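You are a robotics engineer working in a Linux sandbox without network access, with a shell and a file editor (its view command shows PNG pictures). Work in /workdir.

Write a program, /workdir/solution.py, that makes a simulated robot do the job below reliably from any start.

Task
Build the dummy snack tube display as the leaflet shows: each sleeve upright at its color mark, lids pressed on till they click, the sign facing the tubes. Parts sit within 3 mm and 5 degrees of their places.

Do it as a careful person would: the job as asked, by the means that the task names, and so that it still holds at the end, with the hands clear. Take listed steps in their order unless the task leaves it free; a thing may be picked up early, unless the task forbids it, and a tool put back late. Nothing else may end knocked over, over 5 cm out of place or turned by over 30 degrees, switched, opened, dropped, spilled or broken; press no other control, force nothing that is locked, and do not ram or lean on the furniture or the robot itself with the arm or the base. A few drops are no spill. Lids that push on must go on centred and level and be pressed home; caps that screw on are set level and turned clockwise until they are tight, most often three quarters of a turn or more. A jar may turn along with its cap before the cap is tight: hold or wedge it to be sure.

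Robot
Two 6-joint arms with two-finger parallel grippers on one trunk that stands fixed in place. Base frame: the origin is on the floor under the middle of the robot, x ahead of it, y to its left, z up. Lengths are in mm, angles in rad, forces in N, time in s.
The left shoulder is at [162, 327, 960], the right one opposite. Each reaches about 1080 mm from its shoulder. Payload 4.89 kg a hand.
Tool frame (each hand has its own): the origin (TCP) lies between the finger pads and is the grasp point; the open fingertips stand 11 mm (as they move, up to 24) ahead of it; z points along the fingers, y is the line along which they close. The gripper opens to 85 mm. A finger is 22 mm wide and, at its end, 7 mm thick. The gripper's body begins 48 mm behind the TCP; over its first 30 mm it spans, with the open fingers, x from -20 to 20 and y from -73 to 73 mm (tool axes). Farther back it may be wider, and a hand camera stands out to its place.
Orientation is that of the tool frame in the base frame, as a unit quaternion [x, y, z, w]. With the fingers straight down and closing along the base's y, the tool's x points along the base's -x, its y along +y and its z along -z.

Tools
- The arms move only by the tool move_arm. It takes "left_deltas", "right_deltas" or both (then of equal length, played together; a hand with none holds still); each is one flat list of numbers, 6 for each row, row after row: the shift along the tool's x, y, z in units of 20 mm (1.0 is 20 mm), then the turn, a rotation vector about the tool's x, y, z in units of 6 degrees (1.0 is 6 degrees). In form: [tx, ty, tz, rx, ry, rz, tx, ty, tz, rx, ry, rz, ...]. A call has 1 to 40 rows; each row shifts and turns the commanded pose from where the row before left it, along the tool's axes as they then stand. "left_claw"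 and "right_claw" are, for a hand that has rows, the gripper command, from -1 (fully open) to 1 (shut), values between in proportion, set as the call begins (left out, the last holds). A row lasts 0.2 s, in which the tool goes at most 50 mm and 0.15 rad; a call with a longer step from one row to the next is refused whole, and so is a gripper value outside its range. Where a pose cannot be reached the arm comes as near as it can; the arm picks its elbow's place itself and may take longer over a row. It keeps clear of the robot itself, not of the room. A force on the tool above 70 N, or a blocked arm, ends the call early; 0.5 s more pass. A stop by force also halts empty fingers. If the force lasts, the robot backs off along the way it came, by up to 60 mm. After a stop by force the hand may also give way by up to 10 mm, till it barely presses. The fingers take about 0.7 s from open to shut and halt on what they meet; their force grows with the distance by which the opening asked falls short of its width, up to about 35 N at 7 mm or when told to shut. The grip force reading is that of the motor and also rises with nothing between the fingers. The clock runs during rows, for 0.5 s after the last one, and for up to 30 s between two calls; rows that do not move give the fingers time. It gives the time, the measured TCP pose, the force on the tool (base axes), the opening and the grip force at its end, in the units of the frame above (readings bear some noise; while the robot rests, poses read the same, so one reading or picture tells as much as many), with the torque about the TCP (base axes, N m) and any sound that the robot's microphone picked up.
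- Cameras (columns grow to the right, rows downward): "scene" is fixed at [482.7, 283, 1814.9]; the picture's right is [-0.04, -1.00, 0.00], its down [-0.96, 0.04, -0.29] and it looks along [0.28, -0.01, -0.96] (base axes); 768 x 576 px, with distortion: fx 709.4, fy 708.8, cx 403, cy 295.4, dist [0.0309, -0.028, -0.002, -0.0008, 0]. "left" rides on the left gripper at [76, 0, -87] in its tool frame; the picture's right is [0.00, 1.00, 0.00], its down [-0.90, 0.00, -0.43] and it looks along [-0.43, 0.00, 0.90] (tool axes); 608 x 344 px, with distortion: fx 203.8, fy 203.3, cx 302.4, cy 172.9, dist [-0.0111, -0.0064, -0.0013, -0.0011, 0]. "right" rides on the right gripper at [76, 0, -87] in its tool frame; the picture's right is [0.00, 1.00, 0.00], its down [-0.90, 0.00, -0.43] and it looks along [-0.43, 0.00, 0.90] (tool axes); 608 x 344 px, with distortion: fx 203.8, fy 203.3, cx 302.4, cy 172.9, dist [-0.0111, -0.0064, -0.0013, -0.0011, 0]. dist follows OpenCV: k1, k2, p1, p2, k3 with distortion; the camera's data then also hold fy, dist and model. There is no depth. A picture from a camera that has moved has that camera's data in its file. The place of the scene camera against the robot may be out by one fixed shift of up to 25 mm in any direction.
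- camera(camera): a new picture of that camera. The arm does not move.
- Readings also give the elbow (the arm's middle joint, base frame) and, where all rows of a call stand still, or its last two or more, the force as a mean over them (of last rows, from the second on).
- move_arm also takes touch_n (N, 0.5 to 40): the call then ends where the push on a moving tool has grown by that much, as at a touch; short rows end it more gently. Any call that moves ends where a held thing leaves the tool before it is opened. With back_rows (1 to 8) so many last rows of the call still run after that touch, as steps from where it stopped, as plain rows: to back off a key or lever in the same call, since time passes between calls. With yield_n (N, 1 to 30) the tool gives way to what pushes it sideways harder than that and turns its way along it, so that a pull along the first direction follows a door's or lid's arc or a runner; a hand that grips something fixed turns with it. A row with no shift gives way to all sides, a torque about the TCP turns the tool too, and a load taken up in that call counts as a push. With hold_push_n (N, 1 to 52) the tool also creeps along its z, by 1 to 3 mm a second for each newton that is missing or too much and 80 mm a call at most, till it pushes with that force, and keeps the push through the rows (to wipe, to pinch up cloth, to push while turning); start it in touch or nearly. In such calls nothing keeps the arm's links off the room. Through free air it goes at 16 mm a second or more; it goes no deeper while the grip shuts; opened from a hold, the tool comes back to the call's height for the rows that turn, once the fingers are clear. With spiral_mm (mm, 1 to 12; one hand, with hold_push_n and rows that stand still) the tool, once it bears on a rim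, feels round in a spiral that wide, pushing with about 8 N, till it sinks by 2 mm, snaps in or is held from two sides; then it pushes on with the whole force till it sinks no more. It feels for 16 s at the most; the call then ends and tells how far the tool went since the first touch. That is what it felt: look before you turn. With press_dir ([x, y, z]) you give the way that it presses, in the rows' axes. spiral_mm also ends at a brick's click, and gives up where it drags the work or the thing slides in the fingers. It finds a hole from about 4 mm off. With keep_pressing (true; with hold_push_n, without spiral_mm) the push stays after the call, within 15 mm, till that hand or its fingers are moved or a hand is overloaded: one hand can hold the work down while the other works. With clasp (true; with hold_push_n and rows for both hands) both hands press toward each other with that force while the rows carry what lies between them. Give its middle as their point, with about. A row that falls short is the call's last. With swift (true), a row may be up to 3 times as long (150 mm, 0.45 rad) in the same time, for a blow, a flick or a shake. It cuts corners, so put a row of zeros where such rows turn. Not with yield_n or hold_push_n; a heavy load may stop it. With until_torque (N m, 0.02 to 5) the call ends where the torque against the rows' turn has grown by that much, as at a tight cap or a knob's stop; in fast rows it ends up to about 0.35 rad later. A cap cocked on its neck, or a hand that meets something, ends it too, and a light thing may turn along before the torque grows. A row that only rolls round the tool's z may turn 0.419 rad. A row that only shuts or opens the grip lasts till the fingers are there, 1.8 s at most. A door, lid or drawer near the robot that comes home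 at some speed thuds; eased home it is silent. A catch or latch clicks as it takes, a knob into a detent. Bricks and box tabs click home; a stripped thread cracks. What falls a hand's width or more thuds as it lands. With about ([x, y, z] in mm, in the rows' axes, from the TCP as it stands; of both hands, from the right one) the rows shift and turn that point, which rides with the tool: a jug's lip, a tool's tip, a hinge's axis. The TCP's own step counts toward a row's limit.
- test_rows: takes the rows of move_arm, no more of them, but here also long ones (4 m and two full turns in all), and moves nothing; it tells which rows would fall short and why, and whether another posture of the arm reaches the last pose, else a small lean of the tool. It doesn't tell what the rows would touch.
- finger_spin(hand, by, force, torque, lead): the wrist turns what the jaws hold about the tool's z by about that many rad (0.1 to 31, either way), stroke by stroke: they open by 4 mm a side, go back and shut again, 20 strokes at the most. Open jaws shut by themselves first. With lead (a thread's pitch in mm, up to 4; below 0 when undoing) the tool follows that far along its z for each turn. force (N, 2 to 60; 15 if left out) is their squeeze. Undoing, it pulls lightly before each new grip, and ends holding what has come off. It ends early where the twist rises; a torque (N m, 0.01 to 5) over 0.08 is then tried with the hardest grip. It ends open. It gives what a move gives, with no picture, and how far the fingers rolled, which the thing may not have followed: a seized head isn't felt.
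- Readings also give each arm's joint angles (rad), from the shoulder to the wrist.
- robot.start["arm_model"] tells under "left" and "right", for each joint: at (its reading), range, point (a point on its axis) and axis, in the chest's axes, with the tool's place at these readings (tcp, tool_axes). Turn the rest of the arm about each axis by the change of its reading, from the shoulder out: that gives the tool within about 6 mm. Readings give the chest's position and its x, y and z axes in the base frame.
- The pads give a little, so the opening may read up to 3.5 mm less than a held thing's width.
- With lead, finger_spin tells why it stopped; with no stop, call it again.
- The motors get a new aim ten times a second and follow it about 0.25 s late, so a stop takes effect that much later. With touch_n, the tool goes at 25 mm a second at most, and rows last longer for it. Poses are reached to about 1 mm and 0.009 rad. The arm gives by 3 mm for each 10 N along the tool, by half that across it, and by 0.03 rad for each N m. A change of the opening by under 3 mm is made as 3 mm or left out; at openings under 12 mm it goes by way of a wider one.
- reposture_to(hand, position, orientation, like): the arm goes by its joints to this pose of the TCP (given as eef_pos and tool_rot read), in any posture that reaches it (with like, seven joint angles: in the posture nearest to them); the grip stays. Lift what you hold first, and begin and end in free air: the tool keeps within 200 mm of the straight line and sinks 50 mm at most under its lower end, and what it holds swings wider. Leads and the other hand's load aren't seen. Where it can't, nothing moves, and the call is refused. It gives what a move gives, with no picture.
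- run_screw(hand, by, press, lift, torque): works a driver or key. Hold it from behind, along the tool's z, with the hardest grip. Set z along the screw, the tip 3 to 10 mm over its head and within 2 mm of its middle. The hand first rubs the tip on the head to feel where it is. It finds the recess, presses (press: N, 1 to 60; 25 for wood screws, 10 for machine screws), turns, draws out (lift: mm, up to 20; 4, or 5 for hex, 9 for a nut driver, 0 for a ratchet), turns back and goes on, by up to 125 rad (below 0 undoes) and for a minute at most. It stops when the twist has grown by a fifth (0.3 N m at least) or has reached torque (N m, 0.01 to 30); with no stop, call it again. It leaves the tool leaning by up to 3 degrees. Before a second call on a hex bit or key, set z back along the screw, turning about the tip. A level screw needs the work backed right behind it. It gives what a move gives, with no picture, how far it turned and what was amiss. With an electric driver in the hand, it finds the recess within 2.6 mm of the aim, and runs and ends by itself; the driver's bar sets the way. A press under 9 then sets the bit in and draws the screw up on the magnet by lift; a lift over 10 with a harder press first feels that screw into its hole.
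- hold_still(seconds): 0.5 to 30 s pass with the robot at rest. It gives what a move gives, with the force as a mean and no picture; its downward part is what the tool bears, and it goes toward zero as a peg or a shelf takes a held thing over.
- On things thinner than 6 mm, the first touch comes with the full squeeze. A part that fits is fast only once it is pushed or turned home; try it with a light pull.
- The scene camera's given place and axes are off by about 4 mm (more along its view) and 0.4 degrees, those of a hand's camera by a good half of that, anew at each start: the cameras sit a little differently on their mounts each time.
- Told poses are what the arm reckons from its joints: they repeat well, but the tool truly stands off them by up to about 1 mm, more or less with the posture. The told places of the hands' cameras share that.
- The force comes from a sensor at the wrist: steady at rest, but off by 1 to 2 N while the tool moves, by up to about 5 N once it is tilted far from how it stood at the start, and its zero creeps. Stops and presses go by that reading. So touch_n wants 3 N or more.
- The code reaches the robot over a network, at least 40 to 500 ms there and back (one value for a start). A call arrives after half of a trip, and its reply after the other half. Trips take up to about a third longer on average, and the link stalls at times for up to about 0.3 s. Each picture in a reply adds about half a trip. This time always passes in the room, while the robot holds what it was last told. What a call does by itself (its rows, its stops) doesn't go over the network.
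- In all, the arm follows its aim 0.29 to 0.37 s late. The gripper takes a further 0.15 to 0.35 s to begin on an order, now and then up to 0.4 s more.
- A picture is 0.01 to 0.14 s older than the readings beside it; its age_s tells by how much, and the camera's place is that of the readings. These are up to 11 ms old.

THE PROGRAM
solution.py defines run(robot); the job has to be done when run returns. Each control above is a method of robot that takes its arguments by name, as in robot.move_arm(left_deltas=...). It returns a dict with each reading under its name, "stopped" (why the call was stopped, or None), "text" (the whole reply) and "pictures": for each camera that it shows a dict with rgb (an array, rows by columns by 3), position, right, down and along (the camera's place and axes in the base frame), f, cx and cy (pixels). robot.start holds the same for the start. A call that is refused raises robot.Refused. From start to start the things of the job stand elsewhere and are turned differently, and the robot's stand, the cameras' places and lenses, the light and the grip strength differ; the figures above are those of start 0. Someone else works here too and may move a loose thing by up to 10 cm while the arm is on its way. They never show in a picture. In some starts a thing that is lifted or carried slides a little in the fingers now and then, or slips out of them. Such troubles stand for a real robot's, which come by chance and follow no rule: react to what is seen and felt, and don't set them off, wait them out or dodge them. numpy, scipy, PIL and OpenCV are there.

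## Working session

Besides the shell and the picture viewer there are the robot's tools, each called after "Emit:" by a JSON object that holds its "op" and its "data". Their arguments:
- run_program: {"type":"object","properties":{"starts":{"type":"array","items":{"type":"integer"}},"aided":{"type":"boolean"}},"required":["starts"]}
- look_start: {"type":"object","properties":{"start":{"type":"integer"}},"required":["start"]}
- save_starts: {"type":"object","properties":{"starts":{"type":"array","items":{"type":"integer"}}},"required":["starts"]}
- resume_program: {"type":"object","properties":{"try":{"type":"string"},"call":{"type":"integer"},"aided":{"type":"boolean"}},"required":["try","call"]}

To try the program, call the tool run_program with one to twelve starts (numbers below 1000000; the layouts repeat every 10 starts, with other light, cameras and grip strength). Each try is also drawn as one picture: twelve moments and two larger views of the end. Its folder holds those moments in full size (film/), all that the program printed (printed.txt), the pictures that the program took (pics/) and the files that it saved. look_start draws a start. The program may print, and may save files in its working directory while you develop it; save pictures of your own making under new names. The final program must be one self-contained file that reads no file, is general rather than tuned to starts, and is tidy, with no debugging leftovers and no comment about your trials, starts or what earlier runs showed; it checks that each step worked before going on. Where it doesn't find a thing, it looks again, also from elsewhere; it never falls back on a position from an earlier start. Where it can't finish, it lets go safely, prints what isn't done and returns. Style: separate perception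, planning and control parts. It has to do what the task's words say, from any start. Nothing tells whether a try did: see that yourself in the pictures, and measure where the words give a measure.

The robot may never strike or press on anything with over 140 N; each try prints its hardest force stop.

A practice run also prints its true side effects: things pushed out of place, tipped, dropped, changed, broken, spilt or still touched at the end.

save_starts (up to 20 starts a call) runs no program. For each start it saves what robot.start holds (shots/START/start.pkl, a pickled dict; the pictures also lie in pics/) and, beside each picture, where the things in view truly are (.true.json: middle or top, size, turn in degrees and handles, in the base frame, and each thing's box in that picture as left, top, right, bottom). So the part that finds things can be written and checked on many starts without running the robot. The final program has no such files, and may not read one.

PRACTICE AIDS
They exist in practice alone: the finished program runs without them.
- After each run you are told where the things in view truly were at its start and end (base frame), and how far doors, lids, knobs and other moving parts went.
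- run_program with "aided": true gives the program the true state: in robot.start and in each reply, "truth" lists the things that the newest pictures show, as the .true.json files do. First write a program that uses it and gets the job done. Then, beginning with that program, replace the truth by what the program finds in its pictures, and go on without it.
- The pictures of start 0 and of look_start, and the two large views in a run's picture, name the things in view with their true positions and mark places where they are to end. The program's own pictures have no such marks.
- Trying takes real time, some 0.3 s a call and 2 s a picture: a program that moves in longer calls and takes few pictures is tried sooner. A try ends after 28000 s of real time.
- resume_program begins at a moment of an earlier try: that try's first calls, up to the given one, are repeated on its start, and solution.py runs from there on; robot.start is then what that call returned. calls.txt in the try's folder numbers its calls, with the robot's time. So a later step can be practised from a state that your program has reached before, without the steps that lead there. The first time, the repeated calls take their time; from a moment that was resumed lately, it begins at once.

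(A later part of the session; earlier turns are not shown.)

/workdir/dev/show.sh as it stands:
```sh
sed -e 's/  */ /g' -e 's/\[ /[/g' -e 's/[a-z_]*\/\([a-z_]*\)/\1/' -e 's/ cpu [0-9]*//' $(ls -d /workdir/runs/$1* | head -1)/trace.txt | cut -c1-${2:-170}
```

```bash
cd /workdir/dev; sh show.sh 049_start216 200 | awk '/step [0-9]+ call [0-9]+: setting up the sign/{f=1} f' | grep -vE "look_at [lr] n|park" | cut -c1-165 | head -64; ls ../runs/049_start216
```

```text
--- step 19 call 261: setting up the sign
 # 101 left look_at
 # 102 left look_at
 measure_sign True [774.9 -129. 835.6] yaw 157.2 tilt 2.2 
 . 542.7 grip_sign l n14 open=40 p[708.6 -107.2 972.7] e[0.1 -0.4 0.1] r[0 3 -6] F[0.5 0.6 0. ] T[-9 7 0] w40.0/0.0 
 # 103 left grip_sign
 measure_sign True [774.8 -128.8 836. ] yaw 157.3 tilt 1.9 
 . 546.5 grip_sign l n4 touch=6 p[709.6 -104.3 918. ] e[0.3 0.1 -0. ] r[-4 3 -6] F[0.3 1. 0.5] T[-15 3 0] w40.0/0.1 
 # 104 left grip_sign
 . 547.8 grip_sign l n2 p[709.5 -104.6 918. ] e[0.3 -0.3 -0.1] r[-5 1 -6] F[0.5 0.9 0.3] T[-13 6 0] w40.0/0.2 
 . 549.9 grip_sign l n3 open=0 p[708.7 -104. 918.7] e[-0.5 0.3 0.6] r[-3 0 -4] F[0.6 1.3 0.1] T[-7 3 4] w2.9/37.1 
 # 105 left grip_sign
 . 551.8 carry l n4 p[709.4 -104.3 943.8] e[0.5 -0.3 -0.2] r[-5 1 -6] F[0.7 0.7 -0.7] T[-9 13 -1] w2.9/37.9 
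 . 559.3 carry l n34 p[850. 231.9 948.4] e[1.2 -0.9 -0.8] r[1 -4 1] F[0.4 1.3 -0.5] T[-22 6 0] w2.9/37.7 
 # 106 right look_at
 register True [-1.9 2.1 -3.2]
 measure_held None SLID [7.1 -0. 2.9] 2.5 
 # 107 left line_up_sign
 measure_stand True [811.3 316.1 741.1] -95.76 
 . 571.2 line_up_sign l n4 p[849. 231.4 948.3] e[0. -0.4 0.5] r[-6 3 -1] F[0.4 1.6 -1.2] T[-27 5 -1] w2.9/37.7 
 # 108 left line_up_sign
 measure_stand True [811.4 316.2 741.1] -95.82 
 . 572.9 line_up_sign l n4 p[849.6 232.2 941.6] e[0. -0.3 -0.1] r[-3 2 0] F[0.2 1. 0. ] T[-19 1 1] w2.9/38.3 
 # 109 left line_up_sign
 measure_stand True [811.2 316.4 741.1] -95.80 
 . 575.9 insert_sign l n10 touch=3 p[850. 233. 931.6] e[0.6 0.4 0.2] r[-3 2 0] F[-0.3 1.2 -0.5] T[-21 2 -1] w2.9/38.1 
 # 110 left insert_sign
 . 577.9 insert_sign l n5 touch=5 p[848.9 225.9 931.7] e[-0.1 1.2 0. ] r[15 1 1] F[0.1 4. 0. ] T[20 -2 -3] w2.9/37.6 
 . 580.8 insert_sign l n11 touch=5 p[850.2 243.2 929. ] e[-0.6 1.2 -0.8] r[11 1 0] F[0.3 2.5 -0.9] T[18 8 -1] w2.9/37.4 
 . 581.9 insert_sign l n2 p[850.8 244. 929.3] e[-0.1 0.6 -0.5] r[4 2 0] F[0.6 1.1 0. ] T[0 15 -1] w2.9/37.6 
 . 583.7 insert_sign l n7 touch=5 p[850.5 243.6 924.6] e[-0.4 0.2 7.8] r[13 -1 0] F[0.3 1.7 0.5] T[16 4 -1] w2.9/38.2 TOUCH 
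 # 111 left insert_sign
 # 112 right look_at
 register True [-1.6 2.3 -3.2]
 measure_held None SLID [3.6 0. 1.6] 1.3 
!! setting up the sign: the sign doesn't go down the slot
--- step 20 call 290: getting clear
--- step 21 call 290: setting up the sign
 . 589.3 carry l n4 p[850.6 243.6 950. ] e[0. 0.2 -0.5] r[-1 0 -1] F[0.1 0.9 -1.2] T[-16 0 -1] w2.9/37.5 
 . 590.8 carry l n4 p[849. 231.9 948.9] e[0.1 0.6 -0.9] r[-5 2 0] F[0.1 1.5 -0.7] T[-25 1 -2] w2.9/37.5 
 # 113 right look_at
 register True [-1.6 2.2 -3.2]
 measure_held None same 
 # 114 left line_up_sign
 measure_stand True [811.4 316.3 741.1] -95.84 
 . 594.5 line_up_sign l n4 p[849. 231.5 941.5] e[-0.5 -0.4 -0.1] r[-3 2 1] F[-0.1 1.9 -0.4] T[-32 -2 -1] w2.9/37.9 
 # 115 left line_up_sign
 measure_stand True [811.5 316.2 741.1] -95.80 
 . 597.5 insert_sign l n10 touch=3 p[849.6 231.5 931.1] e[0.1 -0.3 -0.4] r[-3 2 1] F[-0.3 0.9 -0.9] T[-18 -4 -1] w2.9/37.5 
 # 116 left insert_sign
 . 599.5 insert_sign l n5 touch=5 p[848.2 223.1 931.4] e[-0.1 0.1 -0.2] r[2 2 1] F[0.2 2. -0.6] T[-13 4 -1] w2.9/38.1 
 . 602.0 insert_sign l n9 touch=5 p[849.2 238. 930.2] e[-0.7 -0.1 0.4] r[1 1 1] F[0.3 0.7 -0.3] T[-14 0 -1] w2.9/37.8 
 . 603.3 insert_sign l n3 p[849.7 239.7 930.1] e[-0.4 -0.5 0.3] r[-3 2 1] F[0.4 -0.1 -0.3] T[-30 5 -1] w2.9/37.9 
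 . 605.5 insert_sign l n7 touch=5 p[849.7 239.9 921. ] e[-0.4 -0.3 4.2] r[-3 2 1] F[0. 0. 1.] T[-34 5 0] w2.9/37.8 TOUCH 
 # 117 left insert_sign
 # 118 right look_at
 register True [-1.8 2.1 -3.3]
 measure_held None same 
 . 611.4 steady_sign l n3 open=24 p[850.1 240.1 921. ] e[0.1 0.2 0. ] r[4 -2 0] F[0.3 1.2 0.4] T[-19 3 -1] w24.0/0.0 
 # 119 left steady_sign
 . 614.9 steady_sign l n13 p[864.3 238.8 920.6] e[-1.2 0.1 -0.2] r[4 -2 1] F[0. 1.4 0.1] T[-21 1 0] w24.0/0.1 
 # 120 left steady_sign
 . 617.1 steady_sign l n6 p[869.2 238.5 920.7] e[0.7 0.2 0.1] r[5 -1 0] F[-0.9 2.1 -0.1] T[-13 8 -2] w24.0/1.2 
 # 121 left steady_sign
calls.txt
film
film.png
log.pkl
pics
printed.txt
solution.py
steps.pkl
trace.txt
```

```bash
cd /workdir/dev; sh show.sh 049_start214 200 | grep -B16 -A9 "doesn't sit right" | cut -c1-165; for d in ../runs/049_*; do grep sign_lean $d/trace.txt | tail -1; done
```

```text
 measure_held True same 
 measure_stand True [846.6 306. 739.8] -67.90 
 . 178.8 line_up l n4 p[795.6 385.1 804.2] e[0.5 0.3 -0.5] r[2 1 4] F[0.7 -1.3 -0.7] w22.1/38.5 
 # 32 left line_up
 measure_held True same 
 measure_stand True [846.9 306. 739.9] -67.91 
 . 181.2 line_up l n3 p[795.3 384.4 804.9] e[-0. -0.3 0.1] r[2 0 3] F[1. -0.8 -0.6] w22.1/38.5 
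 # 33 left line_up
 measure_held True same 
 measure_stand True [846.8 306. 740. ] -67.90 
 . 184.2 insert l n5 touch=5 p[795.6 384.5 796.4] e[0.4 -0.2 3.9] r[2 -2 1] F[0.4 -0.5 2. ] w22.1/38.5 TOUCH 
 . 185.9 release l n3 open=34 p[795.6 384.5 796.4] e[0. 0. 0.] r[2 -2 1] F[0.6 -0.6 1.7] w34.0/0.0 
 . 187.8 release l n6 p[770.9 398. 849.1] e[-0.3 -0.5 -0.3] r[1 -2 3] F[0.5 -0.3 1.5] w34.0/0.1 
 # 34 left add_part
 measure_stand True [846.9 306.1 739.7] -67.90 
 measure_placed False [-86.5 -13.9 18.3] 
!! adding a weight: the weight doesn't sit right
--- step 4 call 84: getting clear
--- step 5 call 84: examining a part
 . 193.8 look_at l n25 p[747.4 381.9 920.7] e[0.1 0.9 -0.1] r[-1 -3 -1] F[1. -1.6 1.2] w34.0/0.1 
 # 35 left look_at
 . 198.3 look_at l n18 p[819.1 330. 921.2] e[-1. -0.1 0.3] r[-4 0 0] F[-0.1 -0.6 0.4] w34.0/0.0 
 # 36 left look_at
 . 206.0 look_at l n33 p[820.4 432.1 921. ] e[0.3 0.2 0.1] r[1 -2 4] F[-0.6 0.4 0. ] w34.0/0.0 
 # 37 left look_at
 locate True n3 weight [801.5 381.7 772.2] tilt 0 (15s)
   sign_lean -1.3 foot [-0.6  0.2  0.4]
   sign_lean -0.9 foot [-0.7  0.6  0. ]
   sign_lean -1.9 foot [-0.3  0.6  0.3]
   sign_lean -1.5 foot [-0.4  0.3  0.5]
   sign_lean -1.4 foot [0.  0.4 0.3]
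   sign_lean -1.5 foot [0.7 0.6 0.2]
   sign_lean -2.1 foot [-0.8  0.7  0.3]
   sign_lean -1.2 foot [ 0.6  1.2 -0.1]
   sign_lean -1.9 foot [1.2 1.2 0.8]
   sign_lean -1.6 foot [-0.7  0.4  0.1]
```

```bash
cd /workdir/runs; for d in 048_* 041_*; do echo -n "$d: "; awk '/steady_sign/{f=1} f&&/true sign in slot/{gsub(/[\[\]]/," "); printf "%s ", $6} /sign_lean/{printf "| meas %s ", $2}' $d/trace.txt; echo; done
```

```text
048_start23: 4. 4. 4. 4. 4. 2. -2. -2. -2. -2. | meas -1.5 | meas -1.5 
048_start30: 4. 4. 4. 4. 4. 2. -1. -1. -1. -1. | meas -1.2 | meas -1.2 
048_start34: -2. 3.3 3.3 3.3 3.3 2.4 -2. -2. -2. -2. | meas -1.1 | meas -1.1 
048_start67: 1.6 2.6 4.6 4.6 4.6 2.6 -1.4 -1.4 -1.4 -1.4 | meas -1.1 | meas -1.1 
041_start60: 1. 3. 5. 4. 4. 3. -2. -2. -2. -2. | meas -2.0 | meas -2.0 
041_start61: -1.4 3.6 3.6 3.6 3.6 2.2 -1.4 -1.4 -1.4 -1.4 | meas -1.0 | meas -1.0 
041_start62: -4. 3. 5. 4. 4. 3. -1. -1. -1. -1. | meas -1.3 | meas -1.3 
041_start63: 4. 4. 4. 4. 4. 2. -1. -1. -1. -1. | meas -1.2 | meas -1.2 
041_start64: 3.3 3.3 4.3 3.3 3.3 2. -1.1 -1.1 -1.1 -1.1 | meas -0.9 | meas -0.9 
041_start65: 2. 2. 4.2 3.3 3.3 3.3 -1.6 -1.6 -1.6 -1.6 -1.6 -1.6 -1.6 -1.6 -1.6 3.3 4.2 3.3 3.3 2. -1.6 -2.5 -2.5 -2.5 -2.5 -2.5 -2.5 -2.5 -2.5 -0. -0. -0. -0.6 -0.8 -0.8 4.2 4.2 4.2 4.2 4.2 2.8 -1.6 -3. -3. -3. -3. -3. -3. -3. -3. 2.8 4.2 4.2 4.2 2. -1.6 -1.6 -1.6 -1.6 -1.6 | meas -1.6 | meas -1.6 
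041_start66: -3.9 4.2 5.2 4.2 4.2 3.1 -1.9 -1.9 -1.9 -1.9 | meas -2.2 | meas -2.2 
041_start67: 0.3 3.4 4.4 4.4 4.4 2.5 -0.7 -0.7 -0.7 -0.7 | meas -1.0 | meas -1.0 
041_start68: 0.6 3.5 4.9 4.1 4.1 2.7 -0.8 -0.8 -0.8 -0.8 | meas -1.1 | meas -1.1 
041_start69: 3.3 3.3 4.5 3.3 3.3 2.3 -1.8 -1.8 -1.8 -1.8 | meas -1.4 | meas -1.4 
```

```bash
cd /workdir/dev; grep -n "steadying_strokes" -A45 p2_plan.py | head -120
```

```text
701:def steadying_strokes(slot, tool, opening):
702-    """For open fingers astride the sign in its slot: where to go across the slot, and how far a row.
703-
704-    The slot has play, in which the sign may lean either way. One finger tips it back as far as it
705-    goes, which brings its foot to the front wall; the other then slowly raises it to that wall.
706-    """
707-    gap = (opening - BOXES["sign"][1]) / 2
708-    tips = slot.to_local(tool.to_world(grid((-11, 11), [0], [fingertip_reach(opening)])))
709-    back, front = gap + 0.45 + (tips[:, 2].min() - SLOT_DEPTH) * math.radians(3.3), -gap - 1.5
710-    return [(back - 3, 1.5), (back, 1.0), (back - 3, 1.0), (front + 13, 3.0), (front + 7, 1.0), (front, 0.5),
711-            (front + 2, 0.5), (0.0, 3.0)]
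```

```bash
cd /workdir/dev; grep -n "steadying\|sign_lean\|def " p4_job.py | head -150; cat x_sign0.py; cat build.sh
```

```text
24:    def __init__(self, robot):
35:    def other(self, hand):
40:    def planner(self, hand):
45:    def travel(self, hand, goal, opening=None, margin=20.0):
54:    def go(self, hand, goal, opening):
62:    def park(self, hand, bearing=PARKING_BEARINGS[0]):
67:    def get_clear(self):
78:    def look(self, hand):
83:    def look_from_above(self):
88:    def look_at(self, hand, target, distance, cost=None, margin=25.0):
96:    def views_of_stand(self, hand, poses):
103:    def get_bearings(self):
137:    def views_of_table(self):
150:    def search(self):
165:    def examine(self, part):
191:    def feel(self, hand, tool, step=3.0):
201:    def take(self, hand, move):
228:    def lift(self, hand):
235:    def carry(self, hand, hover):
244:    def release(self, hand):
249:    def set_down(self, hand):
262:    def holding_hand(self):
265:    def put_aside(self):
274:    def relocate(self, part):
293:    def drag(self, hand, tool, shift):
298:    def line_up(self, index, offset):
324:    def insert(self, index):
329:        def height():
347:    def add_part(self, kind):
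374:    def press_lid(self, index):
392:    def inspect_sign(self, hand):
409:    def grip_sign(self, hand, move, views):
428:    def fetch_sign(self):
448:    def measure_sign_in_hand(self):
457:    def line_up_sign(self, corner, across):
478:    def insert_sign(self):
482:        def held():
512:    def straddle_sign(self):
520:    def steady_sign(self):
522:        for across, step in steadying_strokes(slot, hand.frame, hand.grip(STEADYING_OPENING)):
528:    def add_sign(self):
544:            self.sign_home = abs(world.sign_lean()) < 2.2
545:            self.sign_bias = np.clip(self.sign_bias - np.sign(world.sign_lean()), -2, 2)
547:    def find_sign(self):
554:    def next_step(self):
583:    def undone(self):
590:    def try_step(self, name, action):
600:    def run(self):
616:def run(robot):

_ns = Job.next_step
def _only(job):
    out = _ns(job)
    if out and out[0].startswith('adding'):
        return None if job.sign_home else ("setting up the sign", job.add_sign)
    return out
Job.next_step = _only
cd /workdir/dev
cat p0_head.py p1_see.py p1_world.py p2_plan.py p3_ctl.py p4_job.py > ../solution.py
for f in "$@"; do cat $f >> ../solution.py; done
python3 -c "import ast;ast.parse(open('/workdir/solution.py').read())" && (python3 -m pyflakes ../solution.py 2>/dev/null | head)
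```

```bash
cd /workdir/dev; sed -n 385,625p p4_job.py; grep -n "def sign_lean" -B2 -A22 p1_world.py; ls /workdir/runs | tail -15
```

```text
        hand.shift(35 * UP, step=12.0, rest=2)
        if index not in self.pressed:
            world.unstack(index)
            raise Trouble("the lid doesn't click home")

    # ---- handling the sign

    def inspect_sign(self, hand):
        """Measures the upright sign from both ends of its front, or as near to that as the arm gets."""
        world, sign, views = self.world, self.world.sign, []
        for aside, across in ((-0.3, 0.6), (0.3, 0.6), (0.0, -0.6)):
            direction = sign.frame.R @ [aside, across, -0.8]
            view = self.look_at(hand, sign.centre, 290, looking_along(hand.yaw, direction), 35.0)
            if view and world.held and not views:
                world.measure_held_sign(view, self.other(hand).frame)
            if view and world.sign_is_in_slot():
                world.register(view, 1.5)
            views += filter(None, [view])
            if len(views) >= 2 and world.measure_sign(views):
                return views
        if world.held is None:
            world.doubt(sign)
        raise Trouble("the sign is not where it was")

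    def grip_sign(self, hand, move, views):
        world = self.world
        self.go(hand, look_pose(world, move.pick), move.opening)
        view = self.look(hand)
        gone = world.held is None and self.attempt < 4 and world.sign_is_gone(view)
        if gone or not world.measure_sign(views + [view]):
            raise Trouble("the sign is not where it was")
        if hand.line(move.pick, touch_n=6, rest=1):
            raise Trouble("the fingers met something on their way to the sign")
        hand.picture()
        hand.shift(move.pick.p - hand.frame.p, rest=1)
        if not hand.take_hold(move.grasp):
            raise Trouble("the grip on the sign failed")
        hand.picture()
        if world.held:
            self.release(self.other(hand))
        self.grasp = move.grasp
        world.take_up(world.sign, hand.name, between_pads(hand.frame.inverse() @ world.sign.frame))

    def fetch_sign(self):
        """Brings the sign over the slot, by way of the helper if the working arm can't reach it."""
        world, hand, helper = self.world, self.hand, self.helper
        self.park(helper)
        if world.held is None and plan_sign(self.planner(hand)) is None:
            self.park(hand)
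            views = self.inspect_sign(helper)
            move = plan_handover(self.planner(helper), self.planner(hand))
            if move is None:
                raise Trouble("the sign can't be taken")
            self.grip_sign(helper, move, views)
            self.carry(helper, move.hover)
        views = self.inspect_sign(hand)
        move = plan_sign(self.planner(hand))
        if move is None:
            raise Trouble("the sign needs another grasp")
        self.grip_sign(hand, move, views)
        self.park(helper)
        self.carry(hand, move.hover)

    def measure_sign_in_hand(self):
        """The holding hand's camera sees the sign only edge-on, so another one sees whether it has slid."""
        world, helper, slot = self.world, self.helper, self.world.slot()
        front, back = (slot.R @ [0, side, -0.7] for side in (1, -1))
        view = (self.look_at(helper, slot.p + 70 * UP, 340, looking_along(helper.yaw, front, back), 40.0)
                or self.look_from_above())
        if world.register(view, view.calibration.slack):
            world.measure_held_sign(view, self.hand.frame)

    def line_up_sign(self, corner, across):
        """Brings the sign's near corner just over the slot."""
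        world, hand, sign = self.world, self.hand, self.world.sign
        for _ in range(3):
            view = self.look(hand)
            sign.frame = hand.frame @ world.grip
            if not world.measure_stand(view, [sign]):
                raise Trouble("the stand is not where it was")
            slot = world.slot()
            entry = sign_entry(slot, corner, 3.0).shifted(across * slot.R[:, 1])
            error = entry.to_world(corner) - sign.frame.to_world(corner)
            if np.linalg.norm(error) > 45:
                raise Trouble("the stand has been moved")
            if angle_between(entry, sign.frame) > 0.025:
                hand.line(entry.shifted(6 * UP) @ world.grip.inverse(), step=5.0, rest=2)
            elif abs(error @ slot.R[:, 1]) > 0.4 or np.linalg.norm(error) > 1.5:
                hand.shift(error, step=5.0, rest=2)
            else:
                hand.aim = hand.aim.shifted(error * [1, 1, 0])
                return

    def insert_sign(self):
        """Sets the corner under the hand into the slot, then lets the rest of the edge follow."""
        world, hand, corner = self.world, self.hand, near_corner(self.world.grip.inverse())

        def held():
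            world.sign.frame = hand.frame @ world.grip
            return world.sign.frame

        for number, across in enumerate(SIGN_HOPS):
            if number % 3 == 0:
                self.measure_sign_in_hand()
            self.line_up_sign(corner, across)
            slot = world.slot()
            hand.shift(-(3.0 + SIGN_BITE) * UP, step=1.0, touch_n=3)
            depth = SLOT_DEPTH - slot.to_local(held().to_world(corner))[2]
            if depth > SIGN_BITE - 2.5:
                break
            hand.shift((depth + 3.0) * UP, step=4.0, rest=2)
        else:
            raise Trouble("the sign doesn't find the slot")
        hand.picture()
        press = math.copysign(2.0 + min(self.attempt, 3), corner[0])    # on the slot's end, so that the far corner fits
        error = corner + (press, 0, SLOT_DEPTH - SIGN_BITE) - slot.to_local(held().to_world(corner))
        hand.shift(slot.R @ (error * [1, 0, 1]), step=2.0, touch_n=5)
        level = hand.aim.turned(math.asin(held().R[2, 0]) * slot.R[:, 1], held().to_world(corner))
        hand.line(level, step=2.0, touch_n=5)
        hand.shift(-0.7 * press * slot.R[:, 0], step=1.0)
        hand.shift(-(SLOT_DEPTH - SIGN_BITE + 3) * UP, step=2.0, touch_n=5)
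        hand.picture()
        held()
        self.measure_sign_in_hand()
        if not world.sign_is_in_slot():
            raise Trouble("the sign doesn't go down the slot")

    def straddle_sign(self):
        """Brings the open fingers astride the sign in its slot."""
        hand, upright = self.hand, self.world.slot() @ self.grasp.frame
        self.go(hand, backed(upright, 55), SIGN_OPENING)
        hand.picture()
        if hand.line(upright, touch_n=6, rest=1):
            raise Trouble("the fingers met something on their way to the sign")

    def steady_sign(self):
        hand, slot = self.hand, self.world.slot()
        for across, step in steadying_strokes(slot, hand.frame, hand.grip(STEADYING_OPENING)):
            hand.picture()
            error = across + self.sign_bias - slot.to_local(hand.frame.to_world(PAD))[1]
            hand.shift(error * slot.R[:, 1], step=step, rest=2)
        hand.back_off(50.0)

    def add_sign(self):
        world, hand, sign = self.world, self.hand, self.world.sign
        if world.holder == hand.name:
            self.carry(hand, sign_entry(world.slot(), near_corner(world.grip.inverse()), HOVER) @ world.grip.inverse())
        elif world.held or not world.sign_is_in_slot():
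            self.fetch_sign()
        else:
            self.straddle_sign()
        if world.held:
            self.insert_sign()
            world.let_go()
        self.steady_sign()
        self.park(self.helper)
        sign.error = 2.0
        self.inspect_sign(hand)
        if world.sign_is_in_slot():
            self.sign_home = abs(world.sign_lean()) < 2.2
            self.sign_bias = np.clip(self.sign_bias - np.sign(world.sign_lean()), -2, 2)

    def find_sign(self):
        world = self.world
        world.rest = world.sign = None
        self.search()

    # ---- the whole

    def next_step(self):
        """The name and the action of what is to be done next, or None."""
        world = self.world
        if self.in_trouble:
            return "getting clear", self.get_clear
        if world.marks is None:
            return "finding the stand", self.get_bearings
        if world.held and world.held.kind in SHAPES:
            return f"putting a {world.held.kind} aside", self.put_aside
        if world.held:
            return "setting up the sign", self.add_sign
        for part in world.loose:
            if not part.sure:
                return "examining a part", partial(self.examine, part)
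        if not world.is_complete():
            return "finding all things", self.search
        if not world.sign.sure:
            return "finding the sign", self.find_sign
        for part in world.loose:
            if not world.stands_free(part):
                return f"setting a {part.kind} upright", partial(self.relocate, part)
        for index, stack in enumerate(world.stacks):
            if len(stack) == len(SHAPES) and index not in self.pressed:
                return "pressing a lid", partial(self.press_lid, index)
        for kind in SHAPES:
            if world.open_pockets(kind):
                return f"adding a {kind}", partial(self.add_part, kind)
        return None if self.sign_home else ("setting up the sign", self.add_sign)

    def undone(self):
        """What the display still lacks."""
        lacks = [f"{list(SHAPES)[level]} {index + 1}" for level in range(len(SHAPES))
                 for index, stack in enumerate(self.world.stacks) if len(stack) <= level]
        lacks += [f"the press on lid {index + 1}" for index in range(3) if index not in self.pressed]
        return lacks + ["the sign"] * (not self.sign_home)

    def try_step(self, name, action):
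        try:
            action()
        except Trouble as trouble:
            print(f"{name}: {trouble}")
            self.in_trouble = True
            if isinstance(trouble, Lost) and self.world.held:
                self.world.held.frame = self.holding_hand().frame @ self.world.grip
                self.world.doubt(self.world.let_go())

    def run(self):
        attempts = collections.Counter()
        while step := self.next_step():
            key = step[0], len(self.undone())
            self.attempt = attempts[key]
            attempts[key] += 1
            if self.attempt == ATTEMPTS * (3 if step[0] in CHORES else 1):
                break
            self.try_step(*step)
        if self.world.held:
            self.try_step("letting go", partial(self.set_down, self.holding_hand()))
        for hand in self.rig.hands:
            self.try_step("parking", partial(self.park, hand))
        print(f"Not done: {', '.join(self.undone())}." if self.undone() else "The display is built.")


def run(robot):
    Job(robot).run()
530-        return (np.abs(self.slot().to_local(self.sign.frame.to_world(ends)) - ends) < (4.5, 5.0, 6.0)).all()
531-
532:    def sign_lean(self):
533-        """How far the middle of the sign in its slot is off toward the stand's back."""
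534-        return self.slot().to_local(self.sign.frame.to_world(SIGN_HEIGHT * UP))[1] / 2
047_start204
048_start23
048_start30
048_start34
048_start67
049_start210
049_start211
049_start212
049_start213
049_start214
049_start215
049_start216
049_start217
049_start218
049_start219
```

```bash
cd /workdir; for d in runs/049_*; do echo $d; grep -h "true sign in slot\|sign_lean" $d/trace.txt | cut -c1-200; done; cat dev/dbg.py | head -120
```

```text
runs/049_start210
   sign_lean -1.3 foot [-0.6  0.2  0.4]
   sign_lean -1.3 foot [-0.6  0.2  0.4]
runs/049_start211
   sign_lean -0.9 foot [-0.7  0.6  0. ]
   sign_lean -0.9 foot [-0.7  0.6  0. ]
runs/049_start212
   sign_lean -1.9 foot [-0.3  0.6  0.3]
   sign_lean -1.9 foot [-0.3  0.6  0.3]
runs/049_start213
   sign_lean -1.5 foot [-0.4  0.3  0.5]
   sign_lean -1.5 foot [-0.4  0.3  0.5]
runs/049_start214
   sign_lean -1.4 foot [0.  0.4 0.3]
   sign_lean -1.4 foot [0.  0.4 0.3]
runs/049_start215
   sign_lean -1.5 foot [0.7 0.6 0.2]
   sign_lean -1.5 foot [0.7 0.6 0.2]
runs/049_start216
   sign_lean -2.2 foot [-0.7  0.9  0.4]
   sign_lean -2.2 foot [-0.7  0.9  0.4]
   sign_lean -2.1 foot [-0.8  0.7  0.3]
   sign_lean -2.1 foot [-0.8  0.7  0.3]
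runs/049_start217
   sign_lean -1.2 foot [ 0.6  1.2 -0.1]
   sign_lean -1.2 foot [ 0.6  1.2 -0.1]
runs/049_start218
   sign_lean -1.9 foot [1.2 1.2 0.8]
   sign_lean -1.9 foot [1.2 1.2 0.8]
runs/049_start219
   sign_lean -1.6 foot [-0.7  0.4  0.1]
   sign_lean -1.6 foot [-0.7  0.4  0.1]


# ---------------------------------------------------------------- dev only
import pickle, time, builtins, sys, traceback
np.set_printoptions(precision=1, suppress=True, linewidth=220)
_trace = open('trace.txt', 'w')
def print(*a, **k):
    builtins.print('!!', *a, file=_trace, flush=True); builtins.print(*a)
def dbg(*a):
    builtins.print(*a, file=_trace, flush=True)
class D:
    log = []; job = None; truth = []; t0 = time.process_time()
def _caller():
    names = [f.name for f in traceback.extract_stack()[:-2] if hasattr(Job, f.name) and f.name not in ('run', 'look', 'look_from_above', 'go', 'travel')]
    return '/'.join(names[-2:])
_call0 = Hand._call
def _call(h, rows, **options):
    out = _call0(h, rows, **options); r = h.rig.readings
    o = ' '.join(f"{k.split('_')[0] if 'claw' not in k else 'open'}={round((1 - v) * 42.5) if 'claw' in k else v}" for k, v in options.items() if k != 'press_dir')
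    extra = [l for l in r['text'].split('\n') if not l.startswith(('left_', 'right_', 'chest', 'time_s', 'left joints', 'right joints', 'stopped'))]
    e = Rotation.from_matrix(h.frame.R @ h.aim.R.T).as_rotvec() * 1000
    dbg(f" . {r['time_s']} {_caller()} {h.name[0]} n{len(rows)} {o} p{h.frame.p} e{h.frame.p - h.aim.p} r{e.round(0).astype(int)} F{np.array(h._reading('contact_force'))} {('T%s' % (np.array(h._reading('torque'))*100).astype(int)) if 'sign' in _caller() else ''} w{h.opening}/{h.grip_force}", 'TOUCH' if 'as much as' in (out or '') else (out or '')[:150], extra or '')
    return out
Hand._call = _call
def _picture(rig, camera):
    reply = rig.robot.camera(camera=camera); p = dict(reply['pictures'][camera]); D.truth = reply.get('truth') or []
    p['rgb'] = cv2.imencode('.jpg' if D.jpg else '.png', np.asarray(p['rgb']), [cv2.IMWRITE_JPEG_QUALITY, 97] if D.jpg else [cv2.IMWRITE_PNG_COMPRESSION, 1])[1]
    D.log.append(dict(tag=_caller(), cam=camera, pic=p, truth=D.truth, world=pickle.dumps(_plain(D.job.world)), readings={k: v for k, v in rig.readings.items() if k not in ('pictures', 'text', 'truth', 'arm_model')}))
    dbg(f" # {len(D.log) - 1} {camera} {_caller()} cpu {time.process_time() - D.t0:.0f}")
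    for t in D.truth:
        key = t['name']; c = np.array(t['centre'], float)
        if key == 'display sign' and 'sign' in _caller() and (st := [s for s in D.truth if s['name'] == 'display stand']):
            q = standing(*st[0]['centre'], np.radians(st[0]['yaw'])).to_local(c) - [0, SLOT_Y, 85]
            if np.abs(q).max() < 50: dbg('   true sign in slot', q, 'tilt', t['tilt'])
        if t.get('tilt', 0) > 8 and key != 'leaflet': dbg('   TILTED', key, c, t['tilt'])
    return reply['pictures'][camera]
D.jpg = False
Rig.picture = _picture
def _plain(o):
    if isinstance(o, (list, tuple)): return [_plain(v) for v in o]
    if isinstance(o, dict): return {k: _plain(v) for k, v in o.items()}
    if isinstance(o, (World, Thing, Frame, Calibration, Arm, Grasp)): return dict({k: _plain(v) for k, v in vars(o).items()}, _type=type(o).__name__, _id=id(o))
    return o
NAMES = {'weight': 'weight', 'core': 'core', 'sleeve': 'sleeve', 'lid': 'lid', 'sign': 'display sign', 'stand': 'stand', 'rest': 'rest'}
def terr(kind, centre):
    c = [t for t in D.truth if t['name'].endswith(NAMES.get(kind, '?'))]
    if not c: return ''
    t = min(c, key=lambda t: np.linalg.norm(np.array(t['centre']) - centre))
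    return f"err{centre - np.array(t['centre'])} tilt {t.get('tilt')}"
def _wrap(cls, name, show):
    f = getattr(cls, name)
    def g(*a, **k):
        t = time.process_time(); out = f(*a, **k); s = show(out, *a, **k)
        if s: dbg(f"   {name} {s}" + (f" ({time.process_time() - t:.0f}s)" if time.process_time() - t > 2 else ''))
        return out
    setattr(cls, name, g)
def _things(w): return ' '.join(f"{t.kind[:2]}{(t.color or '')[:1]}({t.centre[0]:.0f},{t.centre[1]:.0f}{'' if t.upright else ',t%.0f' % np.degrees(t.frame.tilt)})" for t in w.things())
_wrap(World, 'survey', lambda o, w, *a, **k: ('' if w.is_complete() else 'LACKING ') + (_things(w) if D.__dict__.get('last') != (n := len(w.things())) else '') + (setattr(D, 'last', len(w.things())) or ''))
_wrap(World, 'measure', lambda o, w, v, p, **k: (f"{p.kind} {p.centre} {o} e{p.error:.1f} {terr(p.kind, p.centre)}" if o is False or sys._getframe(2).f_code.co_name == 'take' else ''))
_wrap(World, 'measure_stand', lambda o, w, *a: f"{o} {w.stand.frame.p} {np.degrees(w.stand.frame.yaw):.2f} {terr('stand', w.stand.centre)}")
_wrap(World, 'calibrate_hand', lambda o, w, n, v: f"{o} n{len(v)} z{w.table_z:.1f} {w.cameras[n].correction.p}")
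_wrap(World, 'read_marks', lambda o, *a: str(o))
def _mk_held(name):
    f = getattr(World, name)
    def _held(w, v, tool):
        g = w.grip; o = f(w, v, tool)
        dbg(f"   measure_held {o} " + ('same' if w.grip is g else f"SLID {w.grip.p - g.p} {np.degrees(angle_between(w.grip, g)):.1f}") + ' ' + terr(w.held.kind, w.held.centre))
        return o
    setattr(World, name, _held)
_mk_held('measure_held'); _mk_held('measure_held_sign')
_wrap(World, 'measure_placed', lambda o, w, v, p, i: f"{o} {w.stand.frame.to_local(p.frame.p)} {terr(p.kind, p.centre)}")
_wrap(World, 'locate', lambda o, w, p, v: f"{o} n{len(v)} {p.kind} {p.color or ''} {p.centre} tilt {np.degrees(p.frame.tilt):.0f} {terr(p.kind, p.centre)}")
_wrap(World, 'register', lambda o, w, v, s: f"{o} {v.frame.p - v.told.p}")
_wrap(World, 'sign_lean', lambda o, w: f"{o:.1f} foot {w.slot().to_local(w.sign.frame.p)}")
_wrap(World, 'measure_sign', lambda o, w, v: f"{o} {w.sign.centre} yaw {np.degrees(w.sign.frame.yaw):.1f} tilt {np.degrees(w.sign.frame.tilt):.1f} {terr('sign', w.sign.centre)}")
_take0 = Job.take
def _take(job, hand, move):
    dbg(f"== {hand.name} {move.thing.kind} {move.thing.color or ''} {move.thing.centre} yaw/lean {np.degrees(tool_pose(move.pick)[3:5])} to {move.hover.p} {np.degrees(tool_pose(move.hover)[3:5])} cost {move.cost:.0f}")
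    return _take0(job, hand, move)
Job.take = _take
def _restore(o, memo):
    if isinstance(o, list): return [_restore(v, memo) for v in o]
    if isinstance(o, dict) and '_type' in o:
        if o['_id'] in memo: return memo[o['_id']]
        x = memo[o['_id']] = object.__new__(globals()[o['_type']])
        for k, v in o.items():
            if k[0] != '_': object.__setattr__(x, k, _restore(v, memo))
        return x
    if isinstance(o, dict): return {k: _restore(v, memo) for k, v in o.items()}
    return o
D.calls = 0; D.steps = []
class Counting:
    def __init__(s, robot): s._r = robot; s.start = robot.start; s.Refused = robot.Refused
    def __getattr__(s, n):
        f = getattr(s._r, n)
        def g(**k):
            D.calls += 1
            return f(**k)
        return g
_next0 = Job.next_step
def _next(job):
    out = _next0(job)
    state = dict(world=job.world, job={k: v for k, v in vars(job).items() if k not in ('rig', 'world', 'hand', 'helper')}, main=job.hand.name, snaps=job.rig.snaps,
                 hands=[{k: v for k, v in vars(h).items() if k != 'rig'} for h in job.rig.hands], readings={k: v for k, v in job.rig.readings.items() if k not in ('pictures', 'truth')})
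    D.steps.append((D.calls, out and out[0], pickle.dumps(_plain(state)))); dbg(f"--- step {len(D.steps) - 1} call {D.calls}: {out and out[0]}")
    return out
Job.next_step = _next
RESUME = None
def _job(robot):
    if not RESUME: return Job(robot)
    D.calls = RESUME[0]; s = _restore(pickle.loads(RESUME[2]), {})
    job, rig = object.__new__(Job), object.__new__(Rig); rig.robot, rig.readings, rig.hands, rig.snaps = robot, s['readings'], [], s.get('snaps', s['job']['snaps_before'])
    for v in s['hands']:
        h = object.__new__(Hand); vars(h).update(v, rig=rig); rig.hands.append(h)
    _R = Rig; globals()['Rig'] = lambda r: rig; Job.__init__(job, robot); globals()['Rig'] = _R
    for k, v in vars(World()).items(): vars(s['world']).setdefault(k, v)
    vars(job).update(s['job'], world=s['world']); job.hand, job.helper = sorted(rig.hands, key=lambda h: h.name != s['main'])
    return job
def run(robot):
    D.job = _job(Counting(robot))
```

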